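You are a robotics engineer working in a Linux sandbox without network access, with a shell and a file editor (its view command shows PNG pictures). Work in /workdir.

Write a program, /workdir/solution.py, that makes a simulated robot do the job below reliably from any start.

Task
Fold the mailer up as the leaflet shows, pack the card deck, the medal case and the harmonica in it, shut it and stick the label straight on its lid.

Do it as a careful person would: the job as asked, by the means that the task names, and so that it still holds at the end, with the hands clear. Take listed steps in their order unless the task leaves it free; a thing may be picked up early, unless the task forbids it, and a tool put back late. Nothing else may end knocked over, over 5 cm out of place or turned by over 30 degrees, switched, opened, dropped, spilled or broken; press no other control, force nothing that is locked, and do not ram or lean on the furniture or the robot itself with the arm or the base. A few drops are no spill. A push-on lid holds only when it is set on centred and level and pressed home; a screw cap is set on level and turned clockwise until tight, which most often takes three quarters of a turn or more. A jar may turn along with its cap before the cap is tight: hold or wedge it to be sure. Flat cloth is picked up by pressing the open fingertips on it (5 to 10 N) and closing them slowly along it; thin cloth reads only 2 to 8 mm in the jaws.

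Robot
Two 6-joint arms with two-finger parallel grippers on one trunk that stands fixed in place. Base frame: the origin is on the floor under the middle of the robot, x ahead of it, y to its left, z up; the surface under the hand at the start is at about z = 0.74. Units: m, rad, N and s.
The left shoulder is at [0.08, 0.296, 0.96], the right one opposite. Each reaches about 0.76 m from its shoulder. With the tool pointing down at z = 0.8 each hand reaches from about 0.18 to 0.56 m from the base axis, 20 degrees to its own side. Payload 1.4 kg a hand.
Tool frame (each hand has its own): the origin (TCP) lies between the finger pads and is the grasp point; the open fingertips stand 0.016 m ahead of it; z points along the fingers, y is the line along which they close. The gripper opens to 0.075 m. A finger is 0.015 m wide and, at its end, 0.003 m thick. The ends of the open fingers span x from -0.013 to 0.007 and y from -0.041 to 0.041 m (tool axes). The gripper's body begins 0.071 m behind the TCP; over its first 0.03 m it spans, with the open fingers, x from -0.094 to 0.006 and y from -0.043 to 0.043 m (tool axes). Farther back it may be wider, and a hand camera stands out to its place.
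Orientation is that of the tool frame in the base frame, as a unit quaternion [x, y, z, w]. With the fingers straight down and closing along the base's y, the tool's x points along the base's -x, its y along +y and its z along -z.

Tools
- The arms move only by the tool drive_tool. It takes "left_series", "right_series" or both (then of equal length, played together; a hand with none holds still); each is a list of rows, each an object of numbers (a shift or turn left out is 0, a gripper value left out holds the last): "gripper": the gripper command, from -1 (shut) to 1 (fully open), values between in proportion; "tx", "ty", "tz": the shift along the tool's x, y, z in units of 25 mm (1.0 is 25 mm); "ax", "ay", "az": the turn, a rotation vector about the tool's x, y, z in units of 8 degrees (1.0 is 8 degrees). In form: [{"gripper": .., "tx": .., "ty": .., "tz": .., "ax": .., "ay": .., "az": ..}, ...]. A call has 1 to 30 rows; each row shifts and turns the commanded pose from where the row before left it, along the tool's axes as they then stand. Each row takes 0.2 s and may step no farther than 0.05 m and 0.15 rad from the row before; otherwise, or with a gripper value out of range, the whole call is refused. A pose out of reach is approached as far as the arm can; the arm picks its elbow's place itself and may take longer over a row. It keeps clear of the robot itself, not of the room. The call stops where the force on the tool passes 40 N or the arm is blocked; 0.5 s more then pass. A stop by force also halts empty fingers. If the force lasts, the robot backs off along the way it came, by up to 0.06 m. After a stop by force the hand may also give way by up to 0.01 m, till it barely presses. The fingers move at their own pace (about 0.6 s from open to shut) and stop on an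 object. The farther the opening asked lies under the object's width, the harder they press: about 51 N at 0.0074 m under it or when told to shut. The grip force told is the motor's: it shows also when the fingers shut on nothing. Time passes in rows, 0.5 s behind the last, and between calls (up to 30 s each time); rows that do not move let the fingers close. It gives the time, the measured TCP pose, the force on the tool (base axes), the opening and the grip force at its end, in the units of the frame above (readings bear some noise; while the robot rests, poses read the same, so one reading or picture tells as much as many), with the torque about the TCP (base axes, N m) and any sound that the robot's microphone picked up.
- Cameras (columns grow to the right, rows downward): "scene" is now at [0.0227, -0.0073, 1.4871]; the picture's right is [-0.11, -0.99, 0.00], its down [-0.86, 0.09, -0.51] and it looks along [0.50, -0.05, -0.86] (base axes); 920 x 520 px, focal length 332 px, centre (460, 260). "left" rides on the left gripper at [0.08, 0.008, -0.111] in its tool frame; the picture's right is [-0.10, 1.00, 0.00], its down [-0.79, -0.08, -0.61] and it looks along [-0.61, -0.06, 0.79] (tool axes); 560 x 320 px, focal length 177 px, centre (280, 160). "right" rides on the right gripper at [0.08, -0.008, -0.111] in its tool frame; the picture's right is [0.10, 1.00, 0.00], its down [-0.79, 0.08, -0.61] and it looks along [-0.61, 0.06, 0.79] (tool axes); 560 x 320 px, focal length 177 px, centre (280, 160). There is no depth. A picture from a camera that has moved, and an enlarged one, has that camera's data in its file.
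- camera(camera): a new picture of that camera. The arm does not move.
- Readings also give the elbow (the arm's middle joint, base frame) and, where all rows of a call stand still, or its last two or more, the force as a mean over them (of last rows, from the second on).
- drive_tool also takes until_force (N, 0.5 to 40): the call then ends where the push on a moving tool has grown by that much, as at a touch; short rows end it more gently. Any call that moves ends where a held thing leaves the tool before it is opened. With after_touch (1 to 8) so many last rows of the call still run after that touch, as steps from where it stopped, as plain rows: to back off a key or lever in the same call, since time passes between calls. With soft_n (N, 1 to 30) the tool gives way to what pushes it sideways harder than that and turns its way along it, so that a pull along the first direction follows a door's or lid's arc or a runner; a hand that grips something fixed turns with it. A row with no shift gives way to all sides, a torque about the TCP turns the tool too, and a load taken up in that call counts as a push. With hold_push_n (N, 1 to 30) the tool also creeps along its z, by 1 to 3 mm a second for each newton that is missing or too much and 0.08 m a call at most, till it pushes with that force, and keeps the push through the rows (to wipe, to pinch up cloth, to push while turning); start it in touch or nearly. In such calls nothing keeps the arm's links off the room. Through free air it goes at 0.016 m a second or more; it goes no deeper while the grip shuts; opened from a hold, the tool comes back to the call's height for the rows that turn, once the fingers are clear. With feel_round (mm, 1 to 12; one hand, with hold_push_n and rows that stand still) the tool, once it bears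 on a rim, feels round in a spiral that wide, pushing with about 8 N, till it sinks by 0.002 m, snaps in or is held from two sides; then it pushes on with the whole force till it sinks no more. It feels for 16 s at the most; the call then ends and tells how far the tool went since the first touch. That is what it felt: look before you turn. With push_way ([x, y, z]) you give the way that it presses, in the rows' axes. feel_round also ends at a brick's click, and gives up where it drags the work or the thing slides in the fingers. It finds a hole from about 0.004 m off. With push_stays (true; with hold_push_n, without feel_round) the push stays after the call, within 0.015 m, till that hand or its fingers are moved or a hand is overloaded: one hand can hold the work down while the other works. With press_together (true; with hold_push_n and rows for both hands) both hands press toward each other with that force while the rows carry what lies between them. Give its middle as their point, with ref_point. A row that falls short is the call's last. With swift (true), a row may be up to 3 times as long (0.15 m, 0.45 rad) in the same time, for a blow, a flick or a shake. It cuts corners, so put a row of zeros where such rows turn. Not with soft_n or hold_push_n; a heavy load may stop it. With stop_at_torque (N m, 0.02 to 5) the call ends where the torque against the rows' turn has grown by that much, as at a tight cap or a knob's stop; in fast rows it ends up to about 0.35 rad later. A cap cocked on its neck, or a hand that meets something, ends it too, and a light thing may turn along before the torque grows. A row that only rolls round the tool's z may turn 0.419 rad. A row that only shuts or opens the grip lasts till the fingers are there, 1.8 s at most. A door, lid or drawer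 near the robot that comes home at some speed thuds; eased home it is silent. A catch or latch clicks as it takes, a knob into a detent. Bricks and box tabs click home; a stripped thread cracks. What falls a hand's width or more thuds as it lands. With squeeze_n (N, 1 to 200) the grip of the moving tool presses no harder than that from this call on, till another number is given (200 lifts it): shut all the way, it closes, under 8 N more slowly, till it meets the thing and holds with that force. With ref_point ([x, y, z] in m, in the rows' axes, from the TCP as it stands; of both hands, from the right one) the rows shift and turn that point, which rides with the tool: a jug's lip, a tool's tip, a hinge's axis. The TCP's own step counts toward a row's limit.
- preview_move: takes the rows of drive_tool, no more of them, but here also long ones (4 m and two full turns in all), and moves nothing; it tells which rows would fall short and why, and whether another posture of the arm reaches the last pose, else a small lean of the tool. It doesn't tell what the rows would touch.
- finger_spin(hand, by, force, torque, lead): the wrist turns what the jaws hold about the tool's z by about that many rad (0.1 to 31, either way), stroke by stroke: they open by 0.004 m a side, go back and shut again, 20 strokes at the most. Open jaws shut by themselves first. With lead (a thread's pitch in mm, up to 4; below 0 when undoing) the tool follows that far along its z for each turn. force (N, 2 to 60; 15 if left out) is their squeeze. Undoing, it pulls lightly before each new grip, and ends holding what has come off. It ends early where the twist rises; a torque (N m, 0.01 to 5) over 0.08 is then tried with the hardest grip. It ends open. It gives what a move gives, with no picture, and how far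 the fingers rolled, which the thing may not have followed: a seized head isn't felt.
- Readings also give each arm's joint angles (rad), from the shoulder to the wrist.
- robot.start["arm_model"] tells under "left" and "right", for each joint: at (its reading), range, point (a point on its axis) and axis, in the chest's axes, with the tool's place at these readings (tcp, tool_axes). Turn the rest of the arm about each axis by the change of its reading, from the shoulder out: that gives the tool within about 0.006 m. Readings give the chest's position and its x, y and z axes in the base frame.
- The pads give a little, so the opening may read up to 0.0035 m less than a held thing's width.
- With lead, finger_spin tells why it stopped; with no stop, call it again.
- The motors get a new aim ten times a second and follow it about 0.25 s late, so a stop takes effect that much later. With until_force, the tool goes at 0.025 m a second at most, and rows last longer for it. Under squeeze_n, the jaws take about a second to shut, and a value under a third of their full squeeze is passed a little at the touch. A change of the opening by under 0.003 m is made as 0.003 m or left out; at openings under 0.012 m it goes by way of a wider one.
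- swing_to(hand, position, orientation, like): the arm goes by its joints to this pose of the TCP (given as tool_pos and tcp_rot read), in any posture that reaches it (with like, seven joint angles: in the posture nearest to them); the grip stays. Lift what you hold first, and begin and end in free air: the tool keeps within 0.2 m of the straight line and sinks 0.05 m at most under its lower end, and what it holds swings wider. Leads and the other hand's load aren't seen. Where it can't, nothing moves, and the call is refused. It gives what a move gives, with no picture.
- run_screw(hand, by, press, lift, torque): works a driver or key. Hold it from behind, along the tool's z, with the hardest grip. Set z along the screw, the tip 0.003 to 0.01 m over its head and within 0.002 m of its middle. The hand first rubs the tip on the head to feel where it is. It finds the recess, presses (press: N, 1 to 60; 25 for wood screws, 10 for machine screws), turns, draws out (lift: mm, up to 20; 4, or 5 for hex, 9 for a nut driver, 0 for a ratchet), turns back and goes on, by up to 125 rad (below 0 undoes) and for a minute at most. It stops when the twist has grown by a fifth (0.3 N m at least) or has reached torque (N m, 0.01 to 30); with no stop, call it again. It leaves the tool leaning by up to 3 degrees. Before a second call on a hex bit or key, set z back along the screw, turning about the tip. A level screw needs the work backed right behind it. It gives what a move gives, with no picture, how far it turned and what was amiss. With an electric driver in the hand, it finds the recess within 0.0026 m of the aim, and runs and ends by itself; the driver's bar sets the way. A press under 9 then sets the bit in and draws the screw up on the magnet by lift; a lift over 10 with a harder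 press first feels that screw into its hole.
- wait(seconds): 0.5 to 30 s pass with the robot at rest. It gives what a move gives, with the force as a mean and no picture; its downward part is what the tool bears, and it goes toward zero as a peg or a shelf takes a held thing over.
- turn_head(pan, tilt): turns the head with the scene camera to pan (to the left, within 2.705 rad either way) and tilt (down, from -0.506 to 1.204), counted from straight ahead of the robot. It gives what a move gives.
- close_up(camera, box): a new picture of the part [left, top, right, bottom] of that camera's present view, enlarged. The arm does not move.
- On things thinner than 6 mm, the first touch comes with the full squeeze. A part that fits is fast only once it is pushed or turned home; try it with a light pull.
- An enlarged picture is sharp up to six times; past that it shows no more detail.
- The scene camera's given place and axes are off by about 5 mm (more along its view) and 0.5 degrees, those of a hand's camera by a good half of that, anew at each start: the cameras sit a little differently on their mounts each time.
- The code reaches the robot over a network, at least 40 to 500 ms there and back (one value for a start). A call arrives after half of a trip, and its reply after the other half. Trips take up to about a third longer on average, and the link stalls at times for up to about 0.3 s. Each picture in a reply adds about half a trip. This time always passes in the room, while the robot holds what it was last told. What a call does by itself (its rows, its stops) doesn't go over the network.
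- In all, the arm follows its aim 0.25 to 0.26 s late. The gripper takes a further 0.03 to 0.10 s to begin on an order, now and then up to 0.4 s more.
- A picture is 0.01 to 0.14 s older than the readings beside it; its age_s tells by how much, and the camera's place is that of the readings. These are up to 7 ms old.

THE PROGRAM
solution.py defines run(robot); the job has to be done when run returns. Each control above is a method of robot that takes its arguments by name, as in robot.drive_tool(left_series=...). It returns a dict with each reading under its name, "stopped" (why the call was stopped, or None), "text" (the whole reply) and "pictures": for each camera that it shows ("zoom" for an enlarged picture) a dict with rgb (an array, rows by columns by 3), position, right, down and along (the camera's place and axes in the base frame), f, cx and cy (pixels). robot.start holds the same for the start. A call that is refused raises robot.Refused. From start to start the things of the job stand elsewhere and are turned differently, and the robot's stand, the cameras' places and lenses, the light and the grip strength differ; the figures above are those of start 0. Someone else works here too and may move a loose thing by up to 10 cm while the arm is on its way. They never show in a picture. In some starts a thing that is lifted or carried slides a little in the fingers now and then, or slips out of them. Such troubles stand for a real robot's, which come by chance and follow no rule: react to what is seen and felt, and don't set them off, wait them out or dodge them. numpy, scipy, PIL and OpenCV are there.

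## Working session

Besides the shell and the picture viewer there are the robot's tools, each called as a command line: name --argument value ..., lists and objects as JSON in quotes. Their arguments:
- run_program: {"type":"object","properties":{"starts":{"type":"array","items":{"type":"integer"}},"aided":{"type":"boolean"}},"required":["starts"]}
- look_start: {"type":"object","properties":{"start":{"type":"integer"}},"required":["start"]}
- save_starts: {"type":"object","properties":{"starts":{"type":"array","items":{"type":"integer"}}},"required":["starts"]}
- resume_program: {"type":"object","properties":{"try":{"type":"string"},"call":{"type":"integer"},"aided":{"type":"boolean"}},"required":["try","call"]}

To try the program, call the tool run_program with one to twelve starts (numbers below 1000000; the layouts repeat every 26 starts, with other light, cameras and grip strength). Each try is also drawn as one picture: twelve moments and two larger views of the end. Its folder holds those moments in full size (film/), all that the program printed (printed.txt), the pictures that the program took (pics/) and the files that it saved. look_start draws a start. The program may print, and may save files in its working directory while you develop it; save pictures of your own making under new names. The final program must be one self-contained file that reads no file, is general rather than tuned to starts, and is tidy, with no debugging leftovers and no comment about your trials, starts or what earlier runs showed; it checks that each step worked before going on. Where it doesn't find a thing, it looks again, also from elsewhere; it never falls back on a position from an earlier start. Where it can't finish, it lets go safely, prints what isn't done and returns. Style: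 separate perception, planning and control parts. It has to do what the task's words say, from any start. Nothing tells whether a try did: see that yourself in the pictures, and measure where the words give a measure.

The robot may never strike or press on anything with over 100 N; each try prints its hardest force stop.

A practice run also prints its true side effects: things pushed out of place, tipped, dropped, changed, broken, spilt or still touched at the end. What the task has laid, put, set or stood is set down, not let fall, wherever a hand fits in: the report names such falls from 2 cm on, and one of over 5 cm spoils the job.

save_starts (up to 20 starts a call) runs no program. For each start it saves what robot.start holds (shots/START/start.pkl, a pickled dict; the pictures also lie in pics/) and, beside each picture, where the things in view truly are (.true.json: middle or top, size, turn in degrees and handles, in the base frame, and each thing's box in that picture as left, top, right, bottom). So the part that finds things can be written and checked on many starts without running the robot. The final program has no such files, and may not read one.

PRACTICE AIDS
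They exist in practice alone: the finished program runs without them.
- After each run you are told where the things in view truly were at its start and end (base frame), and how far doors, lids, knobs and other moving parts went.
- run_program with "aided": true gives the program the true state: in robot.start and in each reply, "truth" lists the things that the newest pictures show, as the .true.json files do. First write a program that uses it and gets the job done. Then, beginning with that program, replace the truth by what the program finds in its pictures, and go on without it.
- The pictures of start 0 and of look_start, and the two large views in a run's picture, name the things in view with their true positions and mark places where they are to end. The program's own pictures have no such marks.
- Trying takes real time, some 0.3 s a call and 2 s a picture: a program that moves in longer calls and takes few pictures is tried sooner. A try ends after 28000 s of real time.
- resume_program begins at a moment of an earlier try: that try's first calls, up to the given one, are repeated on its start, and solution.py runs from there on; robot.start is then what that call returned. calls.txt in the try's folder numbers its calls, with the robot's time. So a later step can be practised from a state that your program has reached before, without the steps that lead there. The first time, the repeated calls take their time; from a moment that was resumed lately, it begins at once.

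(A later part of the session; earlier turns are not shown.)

```bash
cd /workdir && cat src/g2_survey.py src/g3_items.py src/g6_label.py src/e4_label.py
```

```text
# ======================================================================
# The job: finding things and calibrating
# ======================================================================

LOOKOUTS = ((0.22, 0.41, 1.01), (0.33, 0.17, 1.0), (0.4, 0.42, 0.96), (0.23, 0.24, 1.0))
FLAT = [0.3] * len(CREASES)


def look_out(bench, lookout):
    for side in SIDES:
        bench.park(side, lookout)
    return bench.eyes.overview()


def measure_blank(bench, rough):
    view = bench.eyes.close_up(place(rough.pose, OUTLINE), 0.03)
    bench.room.mailer, wrong = fit_mailer([view], rough, np.r_[0.01, 0.01, 2.4, FLAT], rough)
    return view, wrong


def find_mailer(bench):
    """Find the table and the flat blank on it, and set the head's camera right by the blank."""
    bench.control.take(bench.robot.turn_head(pan=0, tilt=1.05))
    for lookout in LOOKOUTS:
        view = look_out(bench, lookout)
        bench.room.table, depth = find_table(view)
        rough, score = find_blank(view)
        depth = max(depth, place(rough.pose, OUTLINE)[:, 0].max() + 0.02)
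        right, left = np.percentile(bench.room.table.corners[:, 1], [0, 100])
        bench.room.blocks.update({"leaflet": Block((depth + 0.1, 0, TABLE_Z), 0, (0.2, 2, 0.5)),
                                  "left end": Block((0.5, max(left, 0.5) + 0.12, TABLE_Z), 0, (2, 0.2, 2)),
                                  "right end": Block((0.5, min(right, -0.5) - 0.15, TABLE_Z), 0, (2, 0.2, 0.2))})
        if score > 0.45:
            view, wrong = measure_blank(bench, rough)
            if locate_camera(view, bench.mailer, np.repeat([0.006, 0.009], 3)) is not None:
                bench.eyes.scene_correction = view.pose @ inverse(view.stated)
                return
    raise Setback("the mailer is not to be seen")


def find_mailer_again(bench, creases):
    """With the hands away, look for the mailer ever farther from where and how it should be."""
    def near(mailer, spread, slid):
        bench.room.mailer = mailer
        return bench.measure({name: (mailer.angles[name], spread) for name in creases}, (), slid)

    look_out(bench, LOOKOUTS[0])
    guess, fits = bench.mailer, []
    for spread, slid in ((20, 0.015), (30, 0.03), (20, 0.06), (45, 0.03), (30, 0.08), (45, 0.05)):
        fits.append(near(guess, spread, slid))
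        for narrowed in (slid / 3, 0.004):
            fits.append(near(min(fits, key=lambda fit: fit[1])[0], spread, narrowed))
        mailer, wrong = min(fits, key=lambda fit: fit[1])
        if wrong < 0.05:
            break
    bench.room.mailer = mailer
    bench.look({name: (mailer.angles[name], 5) for name in creases})


def calibrate(bench, side):
    """Learn an arm's errors from what its camera sees of the flat blank."""
    hand, eyes, blank = bench.hands[side], bench.eyes, bench.mailer
    sightings = []
    for q in plan_sightings(bench.room, side, eyes.mounts[side], 9):
        pose = hand.arm.true_tool(q)
        bench.travel(side, Waypoint(pose[:3, :3], place(pose, TIP), opening=WIDE_OPEN), 0.05, exact=False)
        view = eyes.from_hand(side)
        information = locate_camera(view, blank, np.repeat([0.015, 0.05] if len(sightings) < 3 else [0.01, 0.025], 3))
        if information is not None:
            sightings.append((hand.q, view.pose, information))
            hand.arm.errors, misfits = fit_arm(hand.arm, eyes.mounts[side], sightings)
    bench.park(side, LOOKOUTS[0])
    measure_blank(bench, find_blank(eyes.overview())[0])
    moved = np.abs(bench.mailer.pose - blank.pose)
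    if moved[:2, 3].max() > 0.002 or moved[0, :2].max() > 0.01:
        raise Setback("the mailer has moved")
    if len(sightings) < 6 or np.median(misfits) > 2.5:
        raise Setback(f"the {side} hand's camera does not agree with its arm")


def sight_thing(bench, name, view, middle, half):
    """Note where an item or the label lies, if the view shows it well enough."""
    room = bench.room
    if name == "label":
        label, score = find_feeder(view, middle, half)
        if score > 0.5:
            bench.label = label
            room.blocks.update(feeder_blocks(label))
        return score > 0.5
    others = [block for other, block in room.blocks.items() if other != name and other in (*ITEMS, "feeder", "label")]
    item, score = find_item(view, name, middle, half, hidden_by(view, room.mailer, others))
    if score > 0.55:
        known = room.blocks.get(name, item)
        room.blocks[name] = Block(item.centre, known.yaw + wrap(item.yaw - known.yaw, 180), item.size)
    return score > 0.55


def find_things(bench, names):
    """Look for things all over the table, with the arms here and there, till each one has been seen."""
    missing = list(names)
    for lookout in LOOKOUTS:
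        view = look_out(bench, lookout)
        for name in list(missing):
            if sight_thing(bench, name, view, (0.47, 0), (0.33, 0.68)):
                middle = bench.label[:3, 3] if name == "label" else bench.room.blocks[name].centre
                if sight_thing(bench, name, bench.eyes.close_up(middle, 0.11), middle, (0.03, 0.03)):
                    missing.remove(name)
        if not missing:
            return
    raise Setback("not to be seen: " + ", ".join(missing))


# ======================================================================
# The job: moving the items and laying the blank ready
# ======================================================================

def holding(pose, opening):
    return Waypoint(pose[:3, :3], place(pose, PAD), PAD, opening)


def holds(hand, item):
    return abs(hand.opening - item.size[1]) < 0.007


def draw_item(bench, name):
    """Drag an item that cannot be grasped to where it can, with a fingertip on its top."""
    item = bench.room.blocks[name]
    side = "left" if item.centre[1] > 0 else "right"
    shift = plan_drawing(bench.room, name)
    spot = place(item.pose, [0.015 * np.sign(shift @ item.pose[:3, 0]), 0, item.size[2] / 2])
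    touches = [Touch(spot + shift * share, -EZ, -4 * EZ + 2 * unit(shift) * (share > 0), bench.mailer) for share in np.linspace(0, 1, 6)]
    del bench.room.blocks[name]
    path, _ = plan_pokes(bench.room, side, touches, 3)
    bench.room.blocks[name] = item
    if path is None:
        raise Setback(f"the {name} is out of reach")
    bench.press(side, path[0])
    bench.control.move(side, *path, pace=0.01)
    bench.release(side)
    find_things(bench, [name])


def pick_up(bench, name, places, costs, lift, skip):
    """Take an item, in a way that suits one of some places for it; gives the hand, the grasp and the place."""
    room, control = bench.room, bench.control
    for _ in range(6):
        side, grasp, goal, margin = plan_transfer(room, name, places, costs, lift, skip)
        if margin < 0.001:
            draw_item(bench, name)
            continue
        item, hand = room.blocks[name], bench.hands[side]
        bench.park(OTHER[side])
        bench.travel(side, holding(item.pose @ grasp, WIDE_OPEN).but(0.04 * EZ))
        if not sight_thing(bench, name, bench.eyes.from_hand(side), item.centre, (0.11, 0.11)):
            find_things(bench, [name])
            continue
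        seen = room.blocks[name]
        if np.linalg.norm(seen.centre - item.centre) > 0.015 or abs(seen.yaw - item.yaw) > 12:
            continue
        down = holding(seen.pose @ grasp, WIDE_OPEN)
        control.move(side, down.but(0.025 * EZ), down)
        control.grip(side, 12)
        if holds(hand, item):
            return side, grasp, goal
        bench.let_go(side, opening=WIDE_OPEN)
    raise Setback(f"the {name} cannot be picked up")


def set_down(bench, side, item, grasp, goal, lift):
    hand, control, down = bench.hands[side], bench.control, holding(goal @ grasp, 0)
    control.move(side, hand.here().but(0.03 * EZ, opening=0))
    bench.travel(side, down.but(lift * EZ), 0.012)
    control.move(side, down.but(0.01 * EZ), pace=0.012)
    control.move(side, down, down.but(force=-2 * EZ), pace=0.005)
    if not holds(hand, item):
        raise Setback("an item has slipped")
    hand.arm.load, control.settings, loose = NO_LOAD, {"squeeze_n": 200}, down.but(opening=item.size[1] + 0.012)
    control.move(side, *[loose.but(force=-EZ)] * 3, loose.but(lift * EZ), pace=0.012)


def move_item(bench, name, places, costs, lift=0.035, skip=()):
    """Carry an item to the best of some places and set it down there; if that fails, put it back."""
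    side, grasp, goal = pick_up(bench, name, places, costs, lift, skip)
    hand, item = bench.hands[side], bench.room.blocks.pop(name)
    x, y = item.size[:2] / 2 - 0.01
    hand.arm.load = capsule_spheres([(5, *place(inverse(grasp), [[-x, v, 0], [x, v, 0]]), 0.012) for v in (-y, y)])
    try:
        set_down(bench, side, item, grasp, goal, lift)
    except Setback:
        bench.lost, goal = name, item.pose
        if holds(hand, item):
            set_down(bench, side, item, grasp, goal, 0.035)
        else:
            goal = level(*hand.pose[:2, 3], item.yaw, item.centre[2])
        raise
    finally:
        bench.room.blocks[name] = Block(goal[:3, 3], yaw_of(goal), item.size)


def clear_ground(bench):
    """Choose where the mailer is to be folded, and move the items that lie in its way."""
    room = bench.room
    find_things(bench, ["label", *ITEMS])
    bench.stations, covered = plan_stations(room)
    swept = [place(stage.pose, spots_on(PANELS, 0.01)) for stage in plan_slide(room, bench.mailer, bench.stations["walls"])]
    ground = Ground(np.concatenate([covered, *swept]))
    for name in ITEMS:
        if ground.gap(room.blocks[name].pose, room.blocks[name].size) < 0.02:
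            move_item(bench, name, *parking_places(room, name, ground), skip=bench.mailer.lying())


def drag_along(bench, tracks, force=8):
    """Press two fingertips on the card and lead them along their tracks."""
    paths = {}
    for side, track in tracks.items():
        pulls = 0.55 * force * unit(np.diff(track, axis=0, prepend=track[:1]))
        paths[side] = [Waypoint(poking(bench.hands[side].arm, spot), spot, TIP, 0, pull - force * EZ)
                       for spot, pull in zip(track, pulls)]
    for side in SIDES:
        bench.park(side)
    for side, path in paths.items():
        bench.travel(side, path[0].slack(0.025 * EZ))
    bench.control.follow(**{side: [path[0].slack(), path[0]] for side, path in paths.items()})
    bench.control.follow(0.012, **paths)
    bench.control.follow(**{side: [path[-1].but(force=-force * EZ), path[-1].slack(), path[-1].slack(0.04 * EZ)]
                            for side, path in paths.items()})


def lay_blank(bench):
    """Drag the flat blank to where its long walls are folded."""
    goal = bench.stations["walls"]
    for _ in range(14):
        measure_blank(bench, find_blank(look_out(bench, LOOKOUTS[0]))[0])
        if is_near(bench.mailer, goal):
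            return
        tracks = plan_drag(bench.room, plan_slide(bench.room, bench.mailer, goal))
        if tracks is None:
            break
        drag_along(bench, tracks)
    raise Setback("the blank cannot be dragged into place")


# ======================================================================
# The job: the label
# ======================================================================

def shift_shut_box(bench, goal):
    """Slide the shut box between a fingertip of each hand."""
    stages, paths = stages_to(bench.mailer, goal), {}
    for side, sign in SIGN.items():
        touches = [Touch(box.point(sign * 0.1, 0, 0.04), box.way(-sign, 0, 0), 5 * box.way(-sign, 0, 0), box) for box in stages]
        paths[side], _ = plan_pokes(bench.room, side, touches, 3)
        if paths[side] is None:
            raise Setback("the box cannot be shifted")
    for side, path in paths.items():
        bench.travel(side, path[0].slack(-0.004 * path[0].force + 0.01 * EZ))
    bench.control.follow(**{side: [path[0].slack(-0.001 * path[0].force), *path, path[-1].slack(),
                                   path[-1].slack(-0.004 * path[-1].force + 0.02 * EZ)] for side, path in paths.items()})
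    bench.room.mailer = stages[-1]
    bench.stand_back()
    bench.look(slid=0.008)


def take_label(bench, grip, bend):
    for _ in range(4):
        label = bench.label
        bench.travel("right", label_taking(label, grip, bend)[0][0].but(0.015 * EZ), 0.012)
        if not sight_thing(bench, "label", bench.eyes.from_hand("right"), label[:3, 3], (0.03, 0.03)):
            find_things(bench, ["label"])
        elif np.abs(bench.label - label)[:2, 3].max() < 0.012:
            closing, peeling = label_taking(bench.label, grip, bend)
            bench.control.move("right", *closing, pace=0.006)
            bench.control.move("right", *peeling)
            return
    raise Setback("the label is not to be seen from the hand")


def label_on_lid(bench):
    """The label's frame in that of its place on the lid, or None if it is not seen there."""
    goal = bench.mailer.pose @ LABEL_ON_LID
    view = bench.eyes.close_up(goal[:3, 3], 0.1)
    label, score = find_label(view, goal, (0.04, 0.04), np.arange(-30, 31, 3), view.card | view.table)
    return inverse(goal) @ label if score > 0.6 else None


def make_ready_for_label(bench):
    """Shift the shut box till the label can be both taken and laid on it; gives the grip and the two bends."""
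    for stations in (LABEL_STATIONS, LABEL_STATIONS, ()):
        *way, box = plan_label(bench.room, bench.label, [bench.mailer] + [bench.mailer.moved(*pose) for pose in stations])
        if box is bench.mailer:
            return way
        shift_shut_box(bench, box)


def plan_laying(bench, grip, bend):
    """The right hand's strokes that lay the label and leave it, and the left hand's press that pins it meanwhile."""
    laying, leaving = label_laying(bench.mailer, grip, bend)
    pin, _ = plan_pokes(bench.room, "left", label_dabs(bench.mailer, [(-0.01, 0.028)], 6), 2,
                        postures_on(bench.hands["right"], laying[-1:] + leaving, 4))
    if pin is None:
        raise Setback("the label cannot be pinned")
    return laying, leaving, pin[1]


def stick_label(bench):
    """The label clings to the fingers, so the left hand pins it to the lid before they let go."""
    if label_on_lid(bench) is not None:
        return
    grip, taking_bend, laying_bend = make_ready_for_label(bench)
    laying, leaving, pin = plan_laying(bench, grip, laying_bend)
    take_label(bench, grip, taking_bend)
    with suppress(Setback):
        bench.look(slid=0.008)
        laying, leaving, pin = plan_laying(bench, grip, laying_bend)
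    bench.travel("right", laying[0].but(0.02 * EZ))
    bench.control.move("right", *laying, pace=0.005)
    bench.press("left", pin)
    bench.control.move("right", *leaving, pace=0.005)
    bench.release("left")
    bench.stand_back()
    bench.look(slid=0.008)
    if label_on_lid(bench) is None:
        raise Setback("the label is not on the lid")


def press_label(bench):
    """Press the whole label down, from its far end to its near one."""
    label = label_on_lid(bench)
    if label is None:
        raise Setback("the label is not on the lid")
    grid = [(x * (-1) ** k, y, 0) for k, y in enumerate(np.linspace(0.036, -0.036, 5)) for x in (-0.024, 0, 0.024)]
    path, _ = plan_pokes(bench.room, "right", label_dabs(bench.mailer, place(label, grid)[:, :2]), 2)
    if path is None:
        raise Setback("the label is out of reach")
    bench.travel("right", path[0].but(0.015 * EZ))
    bench.control.move("right", *[w for k, w in enumerate(path) for _ in range(1 + (k % 3 == 1))], pace=0.012)
    bench.release("right")
    bench.stand_back()


def check_label(bench):
    bench.look(slid=0.008)
    label = label_on_lid(bench)
    if label is None or abs(yaw_of(label)) > 5 or np.linalg.norm(label[:2, 3]) > 0.015:
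        raise Setback("the label is not straight in its place")


# ======================================================================
# Planning: strokes that take and lay the label
# ======================================================================
# The right hand bites the label's overhanging end. A grip is the fingers' skew and the side that the camera is on.

LABEL_BITE, LABEL_OVERHANG, LABEL_DROOP = 0.012, 0.024, 8
LABEL_ON_LID = frame(origin=(0.02, 0, 0.0735))


def label_axes(label, grip, bend):
    """Tool axes on the end of a label, when that end is bent up by an angle; and the way to the upper finger."""
    (skew, flip), bent = grip, label[:3, :3] @ turned(EX, -bend)
    along = bent @ turned(EZ, skew) @ EY
    return aimed(along, flip * np.cross(bent[:, 2], along)), bent[:, 2]


def label_taking(label, grip, bend):
    """The lower finger gets under the label's end and lifts it to the upper one; then the label is peeled off."""
    (axes, up), slope = label_axes(label, grip, bend), label[:3, :3] @ turned(EX, -bend) @ EY
    under = place(label, [0, -LABEL[1] / 2 - 0.003, 0]) + LABEL_BITE * slope
    lifted = place(label, [0, LABEL_OVERHANG - LABEL[1] / 2, 0]) - (LABEL_OVERHANG - LABEL_BITE) * slope
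    closing = [Waypoint(axes, tip, fingertip(axes, -up, opening), opening) for tip, opening in (
        (under - 0.007 * up - 0.025 * axes[:, 2], 0.04), (under - 0.007 * up, 0.04), (under, 0.036), (lifted, 0.016))]
    shut = Waypoint(axes, lifted, opening=0)
    return closing + [shut] * 3, [shut.but(rise * EZ - 0.2 * rise * label[:3, 1]) for rise in (0.02, 0.05, 0.08)]


def label_laying(mailer, grip, bend):
    """The label's far end meets the lid first, and the rest is let down from there; then the fingers leave."""
    goal, free = mailer.pose @ LABEL_ON_LID, LABEL[1] - LABEL_BITE
    axes, touch = label_axes(goal, grip, bend)[0], free * np.sin(np.radians(bend + LABEL_DROOP))
    laying = [Waypoint(axes, place(goal, [0, LABEL[1] / 2 - np.sqrt((chord * free) ** 2 - z ** 2), z]), opening=0)
              for z, chord in zip(np.linspace(touch, 0.012, 4), (1, 0.975, 0.975, 0.99))]
    loose = laying[-1].but(0.004 * EZ, opening=0.012)
    leaving = [loose] * 3 + [loose.but(-0.028 * goal[:3, 1]), loose.but(0.035 * EZ - 0.035 * goal[:3, 1])]
    return [laying[0].but(0.025 * EZ)] + laying, leaving


def label_dabs(mailer, spots, force=5):
    """Touches that press on spots of the label, with a hop before each and after the last."""
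    tops = place(mailer.pose @ LABEL_ON_LID, [(x, y, 0) for x, y in spots])
    return [Touch(top + rise * EZ, -EZ, -push * EZ, mailer) for top in tops for rise, push in ((0.012, 0), (0, force), (0.012, 0))]
```

```bash
cd /workdir && cat src/e5_layout.py; cat exp/lk.py; cat exp/palm.py; cat exp/t2.py exp/dbg.py; cat dev/mk
```

```text
# ======================================================================
# Planning: where things go
# ======================================================================

def outward(arm, points):
    return unit((points - arm.base) * [1, 1, 0])


def poking(arm, points, lean=20):
    """Tool axes in the arm's own plane, leant away from the shoulder."""
    return aimed(leaning(outward(arm, points), lean), -outward(arm, points))


def plan_sightings(room, side, mount, count):
    """Joint angles from which pictures of the flat blank tell most about the arm's errors."""
    arm, random, tries = room.hands[side].arm, np.random.default_rng(0), 2500
    tips = random.uniform([0.24, -0.3, TABLE_Z + 0.14], [0.58, 0.3, TABLE_Z + 0.22], (tries, 3)) + 0.3 * arm.base * EY
    ways = turned(EZ, random.uniform(0, 360, (2, tries))) @ EX
    poses = frame(aimed(leaning(ways[0], random.uniform(0, 60, tries)), ways[1]), tips)
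    q, slack = arm.reach(poses)
    low_q, low_slack = arm.reach(frame(poses[:, :3, :3], tips - 0.13 * EZ))
    q, low_q = q[slack > 0.2], low_q[low_slack > 0.1][:200]
    gaps = room.gaps(side, q, WIDE_OPEN)
    q = q[(np.minimum(*gaps["table"]) > 0.115) & (np.min([np.minimum(*pair) for pair in gaps.values()], 0) > 0.04)]
    cameras, information = arm.true_tool(q) @ mount, []
    for camera in cameras:
        points, _, rates = outline_from(camera[:3, 3], room.mailer)
        x, y, z = place(inverse(camera), points).T
        seen = rates[(np.abs(x) < 1.4 * z) & (y > -0.8 * z) & (y < 0.3 * z) & (points[:, 0] > 0.2)]
        information.append(seen.T @ seen / 0.006 ** 2 * (len(seen) > 60) + np.eye(6))
    white, nudges = whitening(arm, q, mount, np.array(information)), 1e-3 * np.diag(ERROR_SPREAD)
    rates = white @ np.stack([camera_nudges(arm, q, mount, arm.errors + d, cameras) for d in nudges], -1) / 1e-3
    gains = np.swapaxes(rates, 1, 2) @ rates
    tip_rates = np.stack([place(arm.true_tool(low_q, arm.errors + d) - arm.true_tool(low_q), TIP) for d in nudges], -1)
    tip_rates = tip_rates.reshape(-1, len(nudges))
    known, chosen = np.eye(len(nudges)), []
    for _ in range(count):
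        best = np.argmin(np.sum(np.linalg.inv(known + gains) * (tip_rates.T @ tip_rates), axis=(1, 2)))
        known = known + gains[best]
        chosen.append(q[best])
        q, gains = np.delete(q, best, 0), np.delete(gains, best, 0)
    tour = [room.hands[side].aim]
    while chosen:
        tour.append(chosen.pop(np.argmin([np.abs(angles - tour[-1]).max() for angles in chosen])))
    return tour[1:]


def tool_margin(room, side, poses, opening, skip=()):
    """How freely the arm takes these tool poses (m): its reach, and its gaps to all but the table and the other arm."""
    q, slack = room.hands[side].arm.reach(poses.reshape(-1, 4, 4))
    margin = np.minimum(np.minimum(slack * 0.08, 0.02), room.hands[side].from_barred(q))
    live = margin > -0.005
    if live.any():
        gaps = room.gaps(side, q[live], opening, skip=[*skip, "arm"])
        del gaps["table"]
        margin[live] = np.minimum(margin[live], np.min([np.minimum(*pair) for pair in gaps.values()], axis=0))
    return margin.reshape(poses.shape[:-2])


def stand_off(room, side, waypoint, shifts):
    """The waypoint, slack and moved by the first of some shifts that leaves the arm most room."""
    choices = [waypoint.slack(shift) for shift in shifts]
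    return choices[np.argmax(np.minimum(tool_margin(room, side, np.array([w.pose for w in choices]), 0), 0.006))]


def way_out(arm, waypoint):
    """The waypoint drawn back along the fingers or, where the arm does not reach so far, more upward."""
    choices = [waypoint.drawn_back(0.05 - rise).but(rise * EZ) for rise in (0, 0.025, 0.05)]
    return choices[np.argmax(np.minimum(arm.reach(np.array([w.pose for w in choices]))[1], 0.03))]


def fixed_gap(room, points):
    return np.min([block.distance(points) for name, block in room.blocks.items() if name not in ITEMS], axis=0)


def ear_margin(room, mailer, side):
    """How freely a finger gets behind a side's back ear, once the items are out of the way."""
    bare = Room(room.hands)
    bare.blocks = {name: block for name, block in room.blocks.items() if name not in ITEMS}
    return rate_pokes(bare, side, ear_touches(mailer, side + " back ear")[0], POKE_AXES, [])[2].max(initial=-0.05)


def choose_station(room, wanted, footprint, work, turns, side):
    """The pose nearest to a wanted one with room for the mailer's footprint, for some work and for a side's ear."""
    shifts = np.stack(np.meshgrid(np.arange(-0.06, 0.04, 0.015), np.arange(-0.03, 0.2, 0.015), turns), -1).reshape(-1, 3)
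    numbers = wanted.numbers()[:3] + shifts
    poses = level(*numbers.T, wanted.pose[2, 3])
    tips = place(inverse(wanted.pose), [w.target for _, path in work for w in path])
    support = place(poses, np.r_[tips[tips[:, 2] < 0.005], PANELS["base"].corners])
    lack = np.maximum(0.02 - fixed_gap(room, place(poses, footprint)).min(1), 0)
    lack += np.maximum(room.table.outside(support).max(1) + 0.015, 0)
    for hand, path in work:
        tools = poses[:, None] @ inverse(wanted.pose) @ np.array([w.pose for w in some(path, min(len(path), 5))])
        margin = tool_margin(room, hand, tools, path[0].opening, ["mailer", *ITEMS])
        lack += np.maximum(0.012 - margin.min(1), 0)
    cost = 20 * lack + np.linalg.norm(shifts * [1.5, 1, 0.003], axis=1)
    checked = set()
    while side and (k := np.argmin(cost)) not in checked:
        cost[k] += 20 * max(0.014 - ear_margin(room, wanted.moved(*numbers[k]), side), 0)
        checked.add(k)
    return wanted.moved(*numbers[np.argmin(cost)])


def walls_work(mailer):
    lifted = mailer.folded({"back wall": 35})
    return [("left", flick(mailer, "back wall", 6)), ("left", wing_lift(raising(mailer), "back wall")),
            ("left", wing_lift(rocking(mailer), "front wall")), ("left", wall_overfold(lifted, "back wall")),
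            ("right", wall_overfold(lifted.folded({"front wall": 20}), "front wall"))]


def side_work(mailer, side):
    return [(side, flick(mailer, side + " outer wall", 4)), (side, side_roll(mailer, side)),
            (side, side_clasp(rolled(mailer, side, 50, 48, 110), side)), (side, side_closing(mailer, side)),
            (OTHER[side], [wall_pinch(mailer, OTHER[side]).drawn_back(gap) for gap in (0, 0.05)])]


def plan_stations(room):
    """Where the mailer is to lie for its long walls, each side and its lid; and the ground that this work covers."""
    upright = {"back wall": 88, "front wall": 88}
    sides = spots_on([side + part for side in SIDES for part in ROLL] + ["base"], 0.01)
    swept = np.concatenate([spots_on(PANELS, 0.01)] + [sides @ turned(EZ, turn).T for turn in (-13, -26, -39)])
    stations, covered = {}, []
    for name, wanted, footprint, work in (
            ("walls", Mailer(0.413, 0.002, -51), swept, walls_work),
            ("right", Mailer(0.425, 0, -90).folded({**upright, "back wall": 78}), sides, lambda mailer: side_work(mailer, "right")),
            ("left", Mailer(0.425, 0, -90).folded(upright), sides[sides[:, 0] < 0.1], lambda mailer: side_work(mailer, "left")),
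            ("lid", Mailer(0.425, 0, -90).folded(upright), PANELS["base"].corners, lid_work)):
        turns = np.arange(-2, 3) * (5 if name == "lid" else 10)
        stations[name] = station = choose_station(room, wanted, footprint, work(wanted), turns, name in SIDES and name)
        tips = np.array([place(w.pose, TIP) for _, path in work(station) for w in path])
        covered += [place(station.pose, footprint), *(tips[tips[:, 2] < TABLE_Z + 0.03] + 0.03 * way for way in (EX, -EX, EY, -EY))]
    return stations, np.concatenate(covered)


LABEL_GRIPS = ((-30, -1), (-15, -1), (30, 1), (15, 1), (0, 1))
LABEL_STATIONS = ((0.43, 0, -90), (0.43, 0.05, -85), (0.44, 0, -68), (0.44, 0.04, -65), (0.44, 0.09, -65))


def plan_label(room, label, boxes):
    """A grip on the label, its bends for taking and for laying it, and the best of some poses of the shut box for that."""
    def best_bend(stroke, bends):
        poses = np.array([[w.pose for w in sum(stroke(bend), [])] for bend in bends])
        margins = np.minimum(tool_margin(room, "right", poses, 0.01, ["mailer", "feeder", "label", *ITEMS]).min(1), 0.012)
        merits = margins - 0.0002 * np.abs(np.array(bends) - bends[0])
        return merits.max(), bends[np.argmax(merits)], room.hands["right"].arm.reach(poses[np.argmax(merits)])[0]

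    plans = []
    for grip in LABEL_GRIPS:
        taking, taking_bend, postures = best_bend(lambda bend: label_taking(label, grip, bend), (36, 28, 44, 52))
        for box in boxes:
            laying, laying_bend, _ = best_bend(lambda bend: label_laying(box, grip, bend), (28, 36, 44))
            crowding = max(0.07 - fixed_gap(room, place(box.pose, spots_on(["base"], 0.02))).min(), 0)
            crowding += max(0.035 - np.min(room.gaps("right", postures, 0.04, box, ["arm"])["mailer"]), 0)
            plans.append((taking + laying - 0.004 * (box is not room.mailer) - 0.3 * crowding, grip, taking_bend, laying_bend, box))
    return max(plans, key=lambda plan: plan[0])[1:]


def stages_to(mailer, goal):
    """Poses of the mailer, close together, on the straight way to a goal."""
    change = np.r_[goal.x - mailer.x, goal.y - mailer.y, wrap(goal.yaw - mailer.yaw)]
    count = int(np.max(np.abs(change) / [0.015, 0.015, 4])) + 2
    return [mailer.moved(*(mailer.numbers()[:3] + change * share)) for share in np.linspace(0, 1, count)]


def box_grips(sides):
    """Hands and tilts by which the box may be slid, the best first."""
    return [(side, tilt) for tilts in ((HOLD_TILT,), (33,), (20, 5)) for side in sides for tilt in tilts]


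def plan_box_grip(room, grips, stages):
    """The first of some grips that will do to take the box through some stages."""
    def margin(grip):
        side, tilt = grip
        path = [wall_pinch(stage, side, tilt=tilt) for stage in stages]
        ends = [w.drawn_back(0.05) for w in (path[0], path[-1])]
        held = ["front wall", "left front ear", "right front ear"]
        return min(tool_margin(room, side, np.array([w.pose for w in path + ends]), 0.03, ["mailer"]).min(),
                   tool_margin(room, side, np.array([path[0].pose, ends[0].pose]), 0.03, held).min() + 0.005, 0.006)

    return max(grips, key=margin)


def is_near(mailer, goal, distance=0.015, turn=5):
    return np.linalg.norm(mailer.pose[:2, 3] - goal.pose[:2, 3]) < distance and abs(wrap(mailer.yaw - goal.yaw)) < turn


def plan_slide(room, mailer, goal):
    """Poses, close together, by way of which the flat blank slides to a goal clear of things."""
    random, tries, middle = np.random.default_rng(0), 400, np.array([0, 0.052, 0])
    turn = wrap(goal.yaw - mailer.yaw)
    begin, end = (np.tile(np.r_[m.point(*middle)[:2], mailer.yaw], (tries, 1)) for m in (mailer, goal))
    end[:, 2] += turn - 360 * np.sign(turn) * (np.arange(tries) % 4 == 3)
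    via = begin + (end - begin) * random.random((tries, 1))
    via[1:, :2] += random.normal(0, 0.07, (tries - 1, 2))
    scale = np.array([1, 1, 0.004])
    legs = [np.linalg.norm((b - a) * scale, axis=1) for a, b in ((begin, via), (via, end))]

    def poses_along(k, counts):
        rows = np.concatenate([np.linspace(begin[k], via[k], counts[0], endpoint=False), np.linspace(via[k], end[k], counts[1])])
        return level(*np.moveaxis(rows, -1, 0), mailer.pose[2, 3]) @ frame(origin=-middle)

    outlines = place(poses_along(slice(None), (10, 11)), OUTLINE[::3])
    cost = legs[0] + legs[1] + 5 * np.maximum(0.36 - via[:, 0], 0)
    for name, block in room.blocks.items():
        lack = np.maximum(0.03 - block.distance(outlines).min(-1), 0).mean(0)
        cost += lack * (15 if name in ITEMS else 300)
    best = np.argmin(cost)
    poses = poses_along(best, (int(legs[0][best] / 0.02) + 1, int(legs[1][best] / 0.02) + 2))
    return [mailer.moved(*T[:2, 3], yaw_of(T)) for T in poses]


def plan_drag(room, stages):
    """Tracks for two fingertips, far apart on the flat card, that drag it through as many stages as they can."""
    lying = stages[0].lying()
    spots = spots_on(lying, 0.045, 0.014)
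    tracks = place(np.array([stage.pose for stage in stages]), spots).swapaxes(0, 1)
    lasts, postures = {}, {}
    for side, hand in room.hands.items():
        axes = poking(hand.arm, tracks)
        poses = frame(axes, tracks - axes @ TIP)
        postures[side] = hand.arm.reach(poses.reshape(-1, 4, 4))[0].reshape(len(spots), -1, 6)
        free = (tool_margin(room, side, poses, 0, ["mailer"]) > 0.015) & (room.table.outside(tracks) < -0.015)
        lasts[side] = np.cumprod(free, axis=1).sum(1) - 1
    last = np.minimum(lasts["left"][:, None], lasts["right"])
    span = np.linalg.norm(spots[:, None] - spots, axis=-1)
    merit = np.where(last > 0, last / (len(stages) - 1) * np.clip((span - 0.1) / 0.2, 0, 1) ** 2 + 0.1 * span, 0)
    for i, j in zip(*np.unravel_index(np.argsort(-merit, axis=None)[:np.sum(merit > 0)], merit.shape)):
        gaps = (room.gaps("left", postures["left"][i, k], 0, skip=["mailer"], other=(postures["right"][j, k], 0))["arm"]
                for k in some(range(last[i, j] + 1), 4))
        if all(min(pair) > 0.03 for pair in gaps):
            return {"left": tracks[i, :last[i, j] + 1], "right": tracks[j, :last[i, j] + 1]}
    return None


class Ground:
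    """A map of how far each spot of the table is from some points."""

    STEP, CORNER = 0.005, np.array([-0.2, -1.0])

    def __init__(self, points):
        free = np.ones((300, 400), np.uint8)
        free[self.cells(points)] = 0
        self.map = cv2.distanceTransform(free, cv2.DIST_L2, 5) * self.STEP

    def cells(self, points):
        return tuple(np.moveaxis(np.clip((points[..., :2] - self.CORNER) / self.STEP, 0, [299, 399]).astype(int), -1, 0))

    def gap(self, poses, size):
        """How far an item of this size at these poses is from the points."""
        body = np.array([(x, y, 0) for x in np.linspace(-0.5, 0.5, 5) for y in (-0.5, 0, 0.5)]) * size
        return self.map[self.cells(place(poses, body))].min(-1)


def ground_under(mailer):
    return Ground(np.concatenate([place(T, spots_on([name], 0.005)) for name, T in mailer.frames().items()]))


STEEP = 36


def grasps_of(item, tilts=(-30, -15, 0, 12, 24, STEEP, 48)):
    """Tool poses, in an item's frame, that take it across its width; a steep tilt is what fits into the box."""
    poses = []
    for flip in (0, 180):
        for tilt in tilts:
            axes = aimed(-EZ, turned(EZ, flip) @ EX) @ turned(EY, -tilt)
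            lowest = (axes @ (TIP_CORNERS - PAD).T)[2].min()
            poses.append(frame(axes, EZ * (0.003 - item.size[2] / 2 - lowest) - axes @ PAD))
    return np.array(poses)


def plan_transfer(room, name, places, costs, lift, skip=()):
    """The hand, grasp and place that suit best for moving an item to one of some places; and the margin (m)."""
    item, skip, plans = room.blocks[name], [name, *skip], []
    grasps = grasps_of(item)

    def margins(side, poses, opening, rise):
        return np.min([tool_margin(room, side, frame(origin=up * EZ) @ poses, opening, skip) for up in (0, rise / 2, rise)], 0)

    for side in SIDES:
        pick = margins(side, item.pose @ grasps, WIDE_OPEN, 0.035)
        usable = np.argsort(-pick)[:max(np.sum(pick > 0), 1)]
        put = margins(side, places[:, None] @ grasps[usable], item.size[1] + 0.012, lift)
        margin = np.minimum(pick[usable], put)
        merit = margin + 0.1 * (pick[usable] + put) - costs[:, None] + 0.005 * -SIGN[side] * item.centre[1]
        k, g = np.unravel_index(np.argmax(merit), merit.shape)
        plans.append((merit[k, g], side, grasps[usable[g]], places[k], margin[k, g]))
    return max(plans, key=lambda plan: plan[0])[1:]


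def lies_in(mailer, item):
    return bool(np.all(np.abs(place(inverse(mailer.pose), item.centre)[:2]) < (0.085, 0.055)))


def packing_places(mailer, item, below):
    """Poses for an item on a stack in the box, well back, where wings and tuck pass it; and what speaks against each."""
    yaw, roll = (v.ravel() for v in np.meshgrid(np.arange(0, 360, 15), np.array([0, -1, 1]) * np.degrees(0.007 / item.size[1])))
    height = CARD / 2 + below + item.size[2] / 2 + item.size[1] / 2 * np.abs(np.sin(np.radians(roll)))
    poses = mailer.pose @ frame(turned(EZ, yaw) @ turned(EX, roll), height[:, None] * EZ + 0.01 * EY)
    reach = item.size[0] / 2 * np.abs(np.sin(np.radians(yaw))) + item.size[1] / 2 * np.abs(np.cos(np.radians(yaw)))
    return poses, 0.0002 * np.abs(roll) + np.maximum(reach - 0.035, 0) * np.interp(below, [0.017, 0.034], [0.1, 0.6])


def parking_places(room, name, ground, poses=None):
    """The best poses on free ground for an item, from which it can be packed, and what speaks against each."""
    item = room.blocks[name]
    if poses is None:
        x, y, turn = (v.ravel() for v in np.meshgrid(np.arange(0.24, 0.67, 0.02), np.arange(-0.62, 0.63, 0.02), (-40, 0, 40, 180)))
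        poses = level(x, y, np.degrees(np.arctan2(y - 0.3 * np.sign(y), x - 0.08)) + turn, item.centre[2])
    jaws = place(poses, np.array([(u, v, 0) for u in (-0.05, 0, 0.05) for v in (-0.045, 0.045)]))
    others = np.min([block.distance(jaws).min(1) for other, block in room.blocks.items() if other != name], axis=0)
    lack = np.maximum(0.035 - ground.gap(poses, item.size), 0) + np.maximum(0.025 - others, 0)
    lack += np.maximum(room.table.outside(jaws).max(1) + 0.025, 0)
    costs = lack + 0.02 * np.linalg.norm(poses[:, :2, 3] - item.centre[:2], axis=1) + 0.05 * np.maximum(poses[:, 0, 3] - 0.55, 0)
    best = np.argsort(costs)[:400]
    poses, steep = poses[best], grasps_of(item, [STEEP])
    margins = [tool_margin(room, side, poses[:, None] @ steep, WIDE_OPEN, [name, *room.mailer.lying()]) for side in SIDES]
    costs = costs[best] + np.maximum(0.015 - np.max(margins, axis=(0, 2)), 0)
    best = np.argsort(costs)[:120]
    return poses[best], costs[best]


def plan_drawing(room, name):
    """A shift that brings an item where it can be grasped."""
    item = room.blocks[name]
    shifts = np.array([length * turned(EZ, way) @ EX for length in np.arange(0.04, 0.17, 0.02) for way in range(0, 360, 15)])
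    poses, costs = parking_places(room, name, ground_under(room.mailer), frame(origin=shifts) @ item.pose)
    grasps = poses[:, None] @ grasps_of(item)
    margins = np.max([tool_margin(room, side, grasps, WIDE_OPEN, [name, *room.mailer.lying()]) for side in SIDES], axis=0)
    return poses[np.argmin(0.3 * costs - np.sort(margins)[:, -3:].mean(1)), :3, 3] - item.centre
def TT(b, tag):
    got={}
    for c in ('scene','left'):
        snap0(b,c); got.update(b.robot.fresh)
    h=b.hands['right']
    log('   PROBE',b.robot.n,tag,' '.join('%s=%.1f'%(short(n),got['mailer '+n]['now']) for n in ('back wall','front wall','right back ear','right front ear','right outer wall','right wall top','right inner wall') if 'mailer '+n in got),'miss',mm(h.miss()),'w',mm(h.opening),'clicks',b.control.clicks)
def snap0(b,c):
    b.eyes.from_hand(c) if c in SIDES else b.eyes.close_up(b.mailer.point(.09, 0, .05), .09)
    keep(b,1)
def lock_side(bench, side):
    b=bench; control, path = bench.control, side_clasp(bench.mailer, side)
    around, shut, palm, leant = side_closing(bench.mailer, side)
    TT(b,'begin')
    bench.travel(side, path[0].drawn_back(0.045))
    control.move(side, *path, around); TT(b,'around')
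    control.move(side, *[shut] * 5, pace=0.004); TT(b,'shut')
    control.grip(side, 4)
    control.move(side, *[palm.but(force=-force * EZ) for force in (8, 16, 24, 24)]); TT(b,'palm24')
    control.move(side, *[palm.but(force=-force * EZ) for force in (3,3)]); TT(b,'palm3')
    control.settings, free = {"squeeze_n": 200}, leant.but(opening=0.036)
    for k in range(3):
        control.move(side, *[leant.but(force=-force * EZ) for force in (3, 3, 12, 24, 24)]); TT(b,'leant24')
        control.move(side, leant, leant.but(0.006*EZ)); TT(b,'up')
    control.move(side, *[leant.but(force=-force * EZ) for force in (3, 3, 12, 24, 24)], *[free.but(force=-24 * EZ)] * 3); TT(b,'free24')
    control.move(side, free, free.but(0.01 * EZ), free.but(0.09 * EZ), pace=0.012); TT(b,'end')
    raise SystemError
def run(robot):
    b = make_bench(robot); BENCHES.append(b)
    try:
        roll_side(b,'right'); lock_side(b,'right')
    except SystemError: pass
    except Exception: log(traceback.format_exc()[-600:])
_lock=lock_side; DONE_PROBE=[]
def lock_side(b, side):
    _lock(b, side)
    if side!='right' or DONE_PROBE or not side_closed(b.mailer, side): return
    DONE_PROBE.append(1); m=b.mailer; c=b.control; inward, camera = m.way(-1,0,0), m.way(0,-1,0)
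    def T(tag): snap(b,'scene');log('   PROBE',tag,b.robot.T['mailer right wall top'].get('now'),'mailer right wall top' in b.robot.fresh)
    log('   PROBE start',b.robot.T['mailer right wall top'].get('now'))
    V=[(0,0.008,40),(0,0.018,40),(-10,0,40),(-10,0.01,40),(0,0.001,30)]
    k=int(abs(b.robot.start['left_tool_pos'][0])*1e4)%5
    for lean, extra, tilt in (V[k:]+V[:k])[:3]:
        L=np.radians(lean); opening=(0.0093+0.0667*abs(np.sin(L))+extra)/np.cos(L)
        u=0.0905+opening/2*np.cos(L)+0.0667*min(np.sin(L),0)
        palm=Waypoint(hand_axes(inward,lean,camera,tilt), m.point(u,-0.034,0.076), PALM, 0.036)
        b.travel(side,palm.but(0.09*EZ))
        c.move(side,palm.but(0.005*EZ),pace=0.012)
        p=palm.but(opening=opening)
        c.move(side,*[p.but(0.005*EZ)]*3,p,*[p.but(force=-f*EZ) for f in (8,16,24,24)])
        T('%s load'%((lean,extra,tilt),))
        c.move(side,*[palm.but(force=-24*EZ)]*3,palm,palm.but(0.01*EZ),palm.but(0.09*EZ),pace=0.012)
        T('rest')
_fwo = fold_wall_over
def fold_wall_over(b, wall, *a): checkpoint(b, '5_' + wall[:4]); _fwo(b, wall, *a)
_rs = roll_side
def roll_side(b, side): checkpoint(b, '%d_roll' % (6 + (side == 'left'))); _rs(b, side)
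def run(robot): VERBOSE[0] = 1; go(robot)
_tr = Bench.travel
def tr(s, side, w, margin=.02, skip=(), exact=True):
    try: _tr(s, side, w, margin, skip, exact)
    except Setback:
        h = s.hands[side]; q, slack = h.arm.reach(w.pose); op = max(h.opening, w.opening or 0)
        log('   NOWAY slack %.2f' % slack, np.round(h.aim, 2), np.round(q, 2), op)
        for x in (h.aim, q): log('     ', {k: (mm(a), mm(b)) for k, (a, b) in s.room.gaps(side, x, op).items() if min(a, b) < .03})
        raise
Bench.travel = tr
#!/usr/bin/env python3
# usage: dev/mk exp [run:checkpoint[:start]] -> solution.py
import sys,glob,base64,os,pickle
os.chdir('/workdir');a=sys.argv[1:]
src=''.join(open(f).read() for f in sorted(glob.glob('src/*.py'))+['dev/h2.py'])
S=[]
for x in a[1:]:
    r,c=x.split(':');f=glob.glob('runs/%03d_start%s/cp_%s.pkl'%(int(r.split('_')[0]),(r+'_*').split('_')[1],c))[0];b=open(f,'rb').read()
    S.append(base64.b64encode(b).decode());print('resume',os.path.dirname(f),'call',pickle.loads(b)['n'])
src+='\nSTATES=%r\n'%S
for e in a[0].split('+'): src+='\n'+open(f'exp/{e}.py').read()
open('solution.py','w').write(src);compile(src,'solution.py','exec')
```

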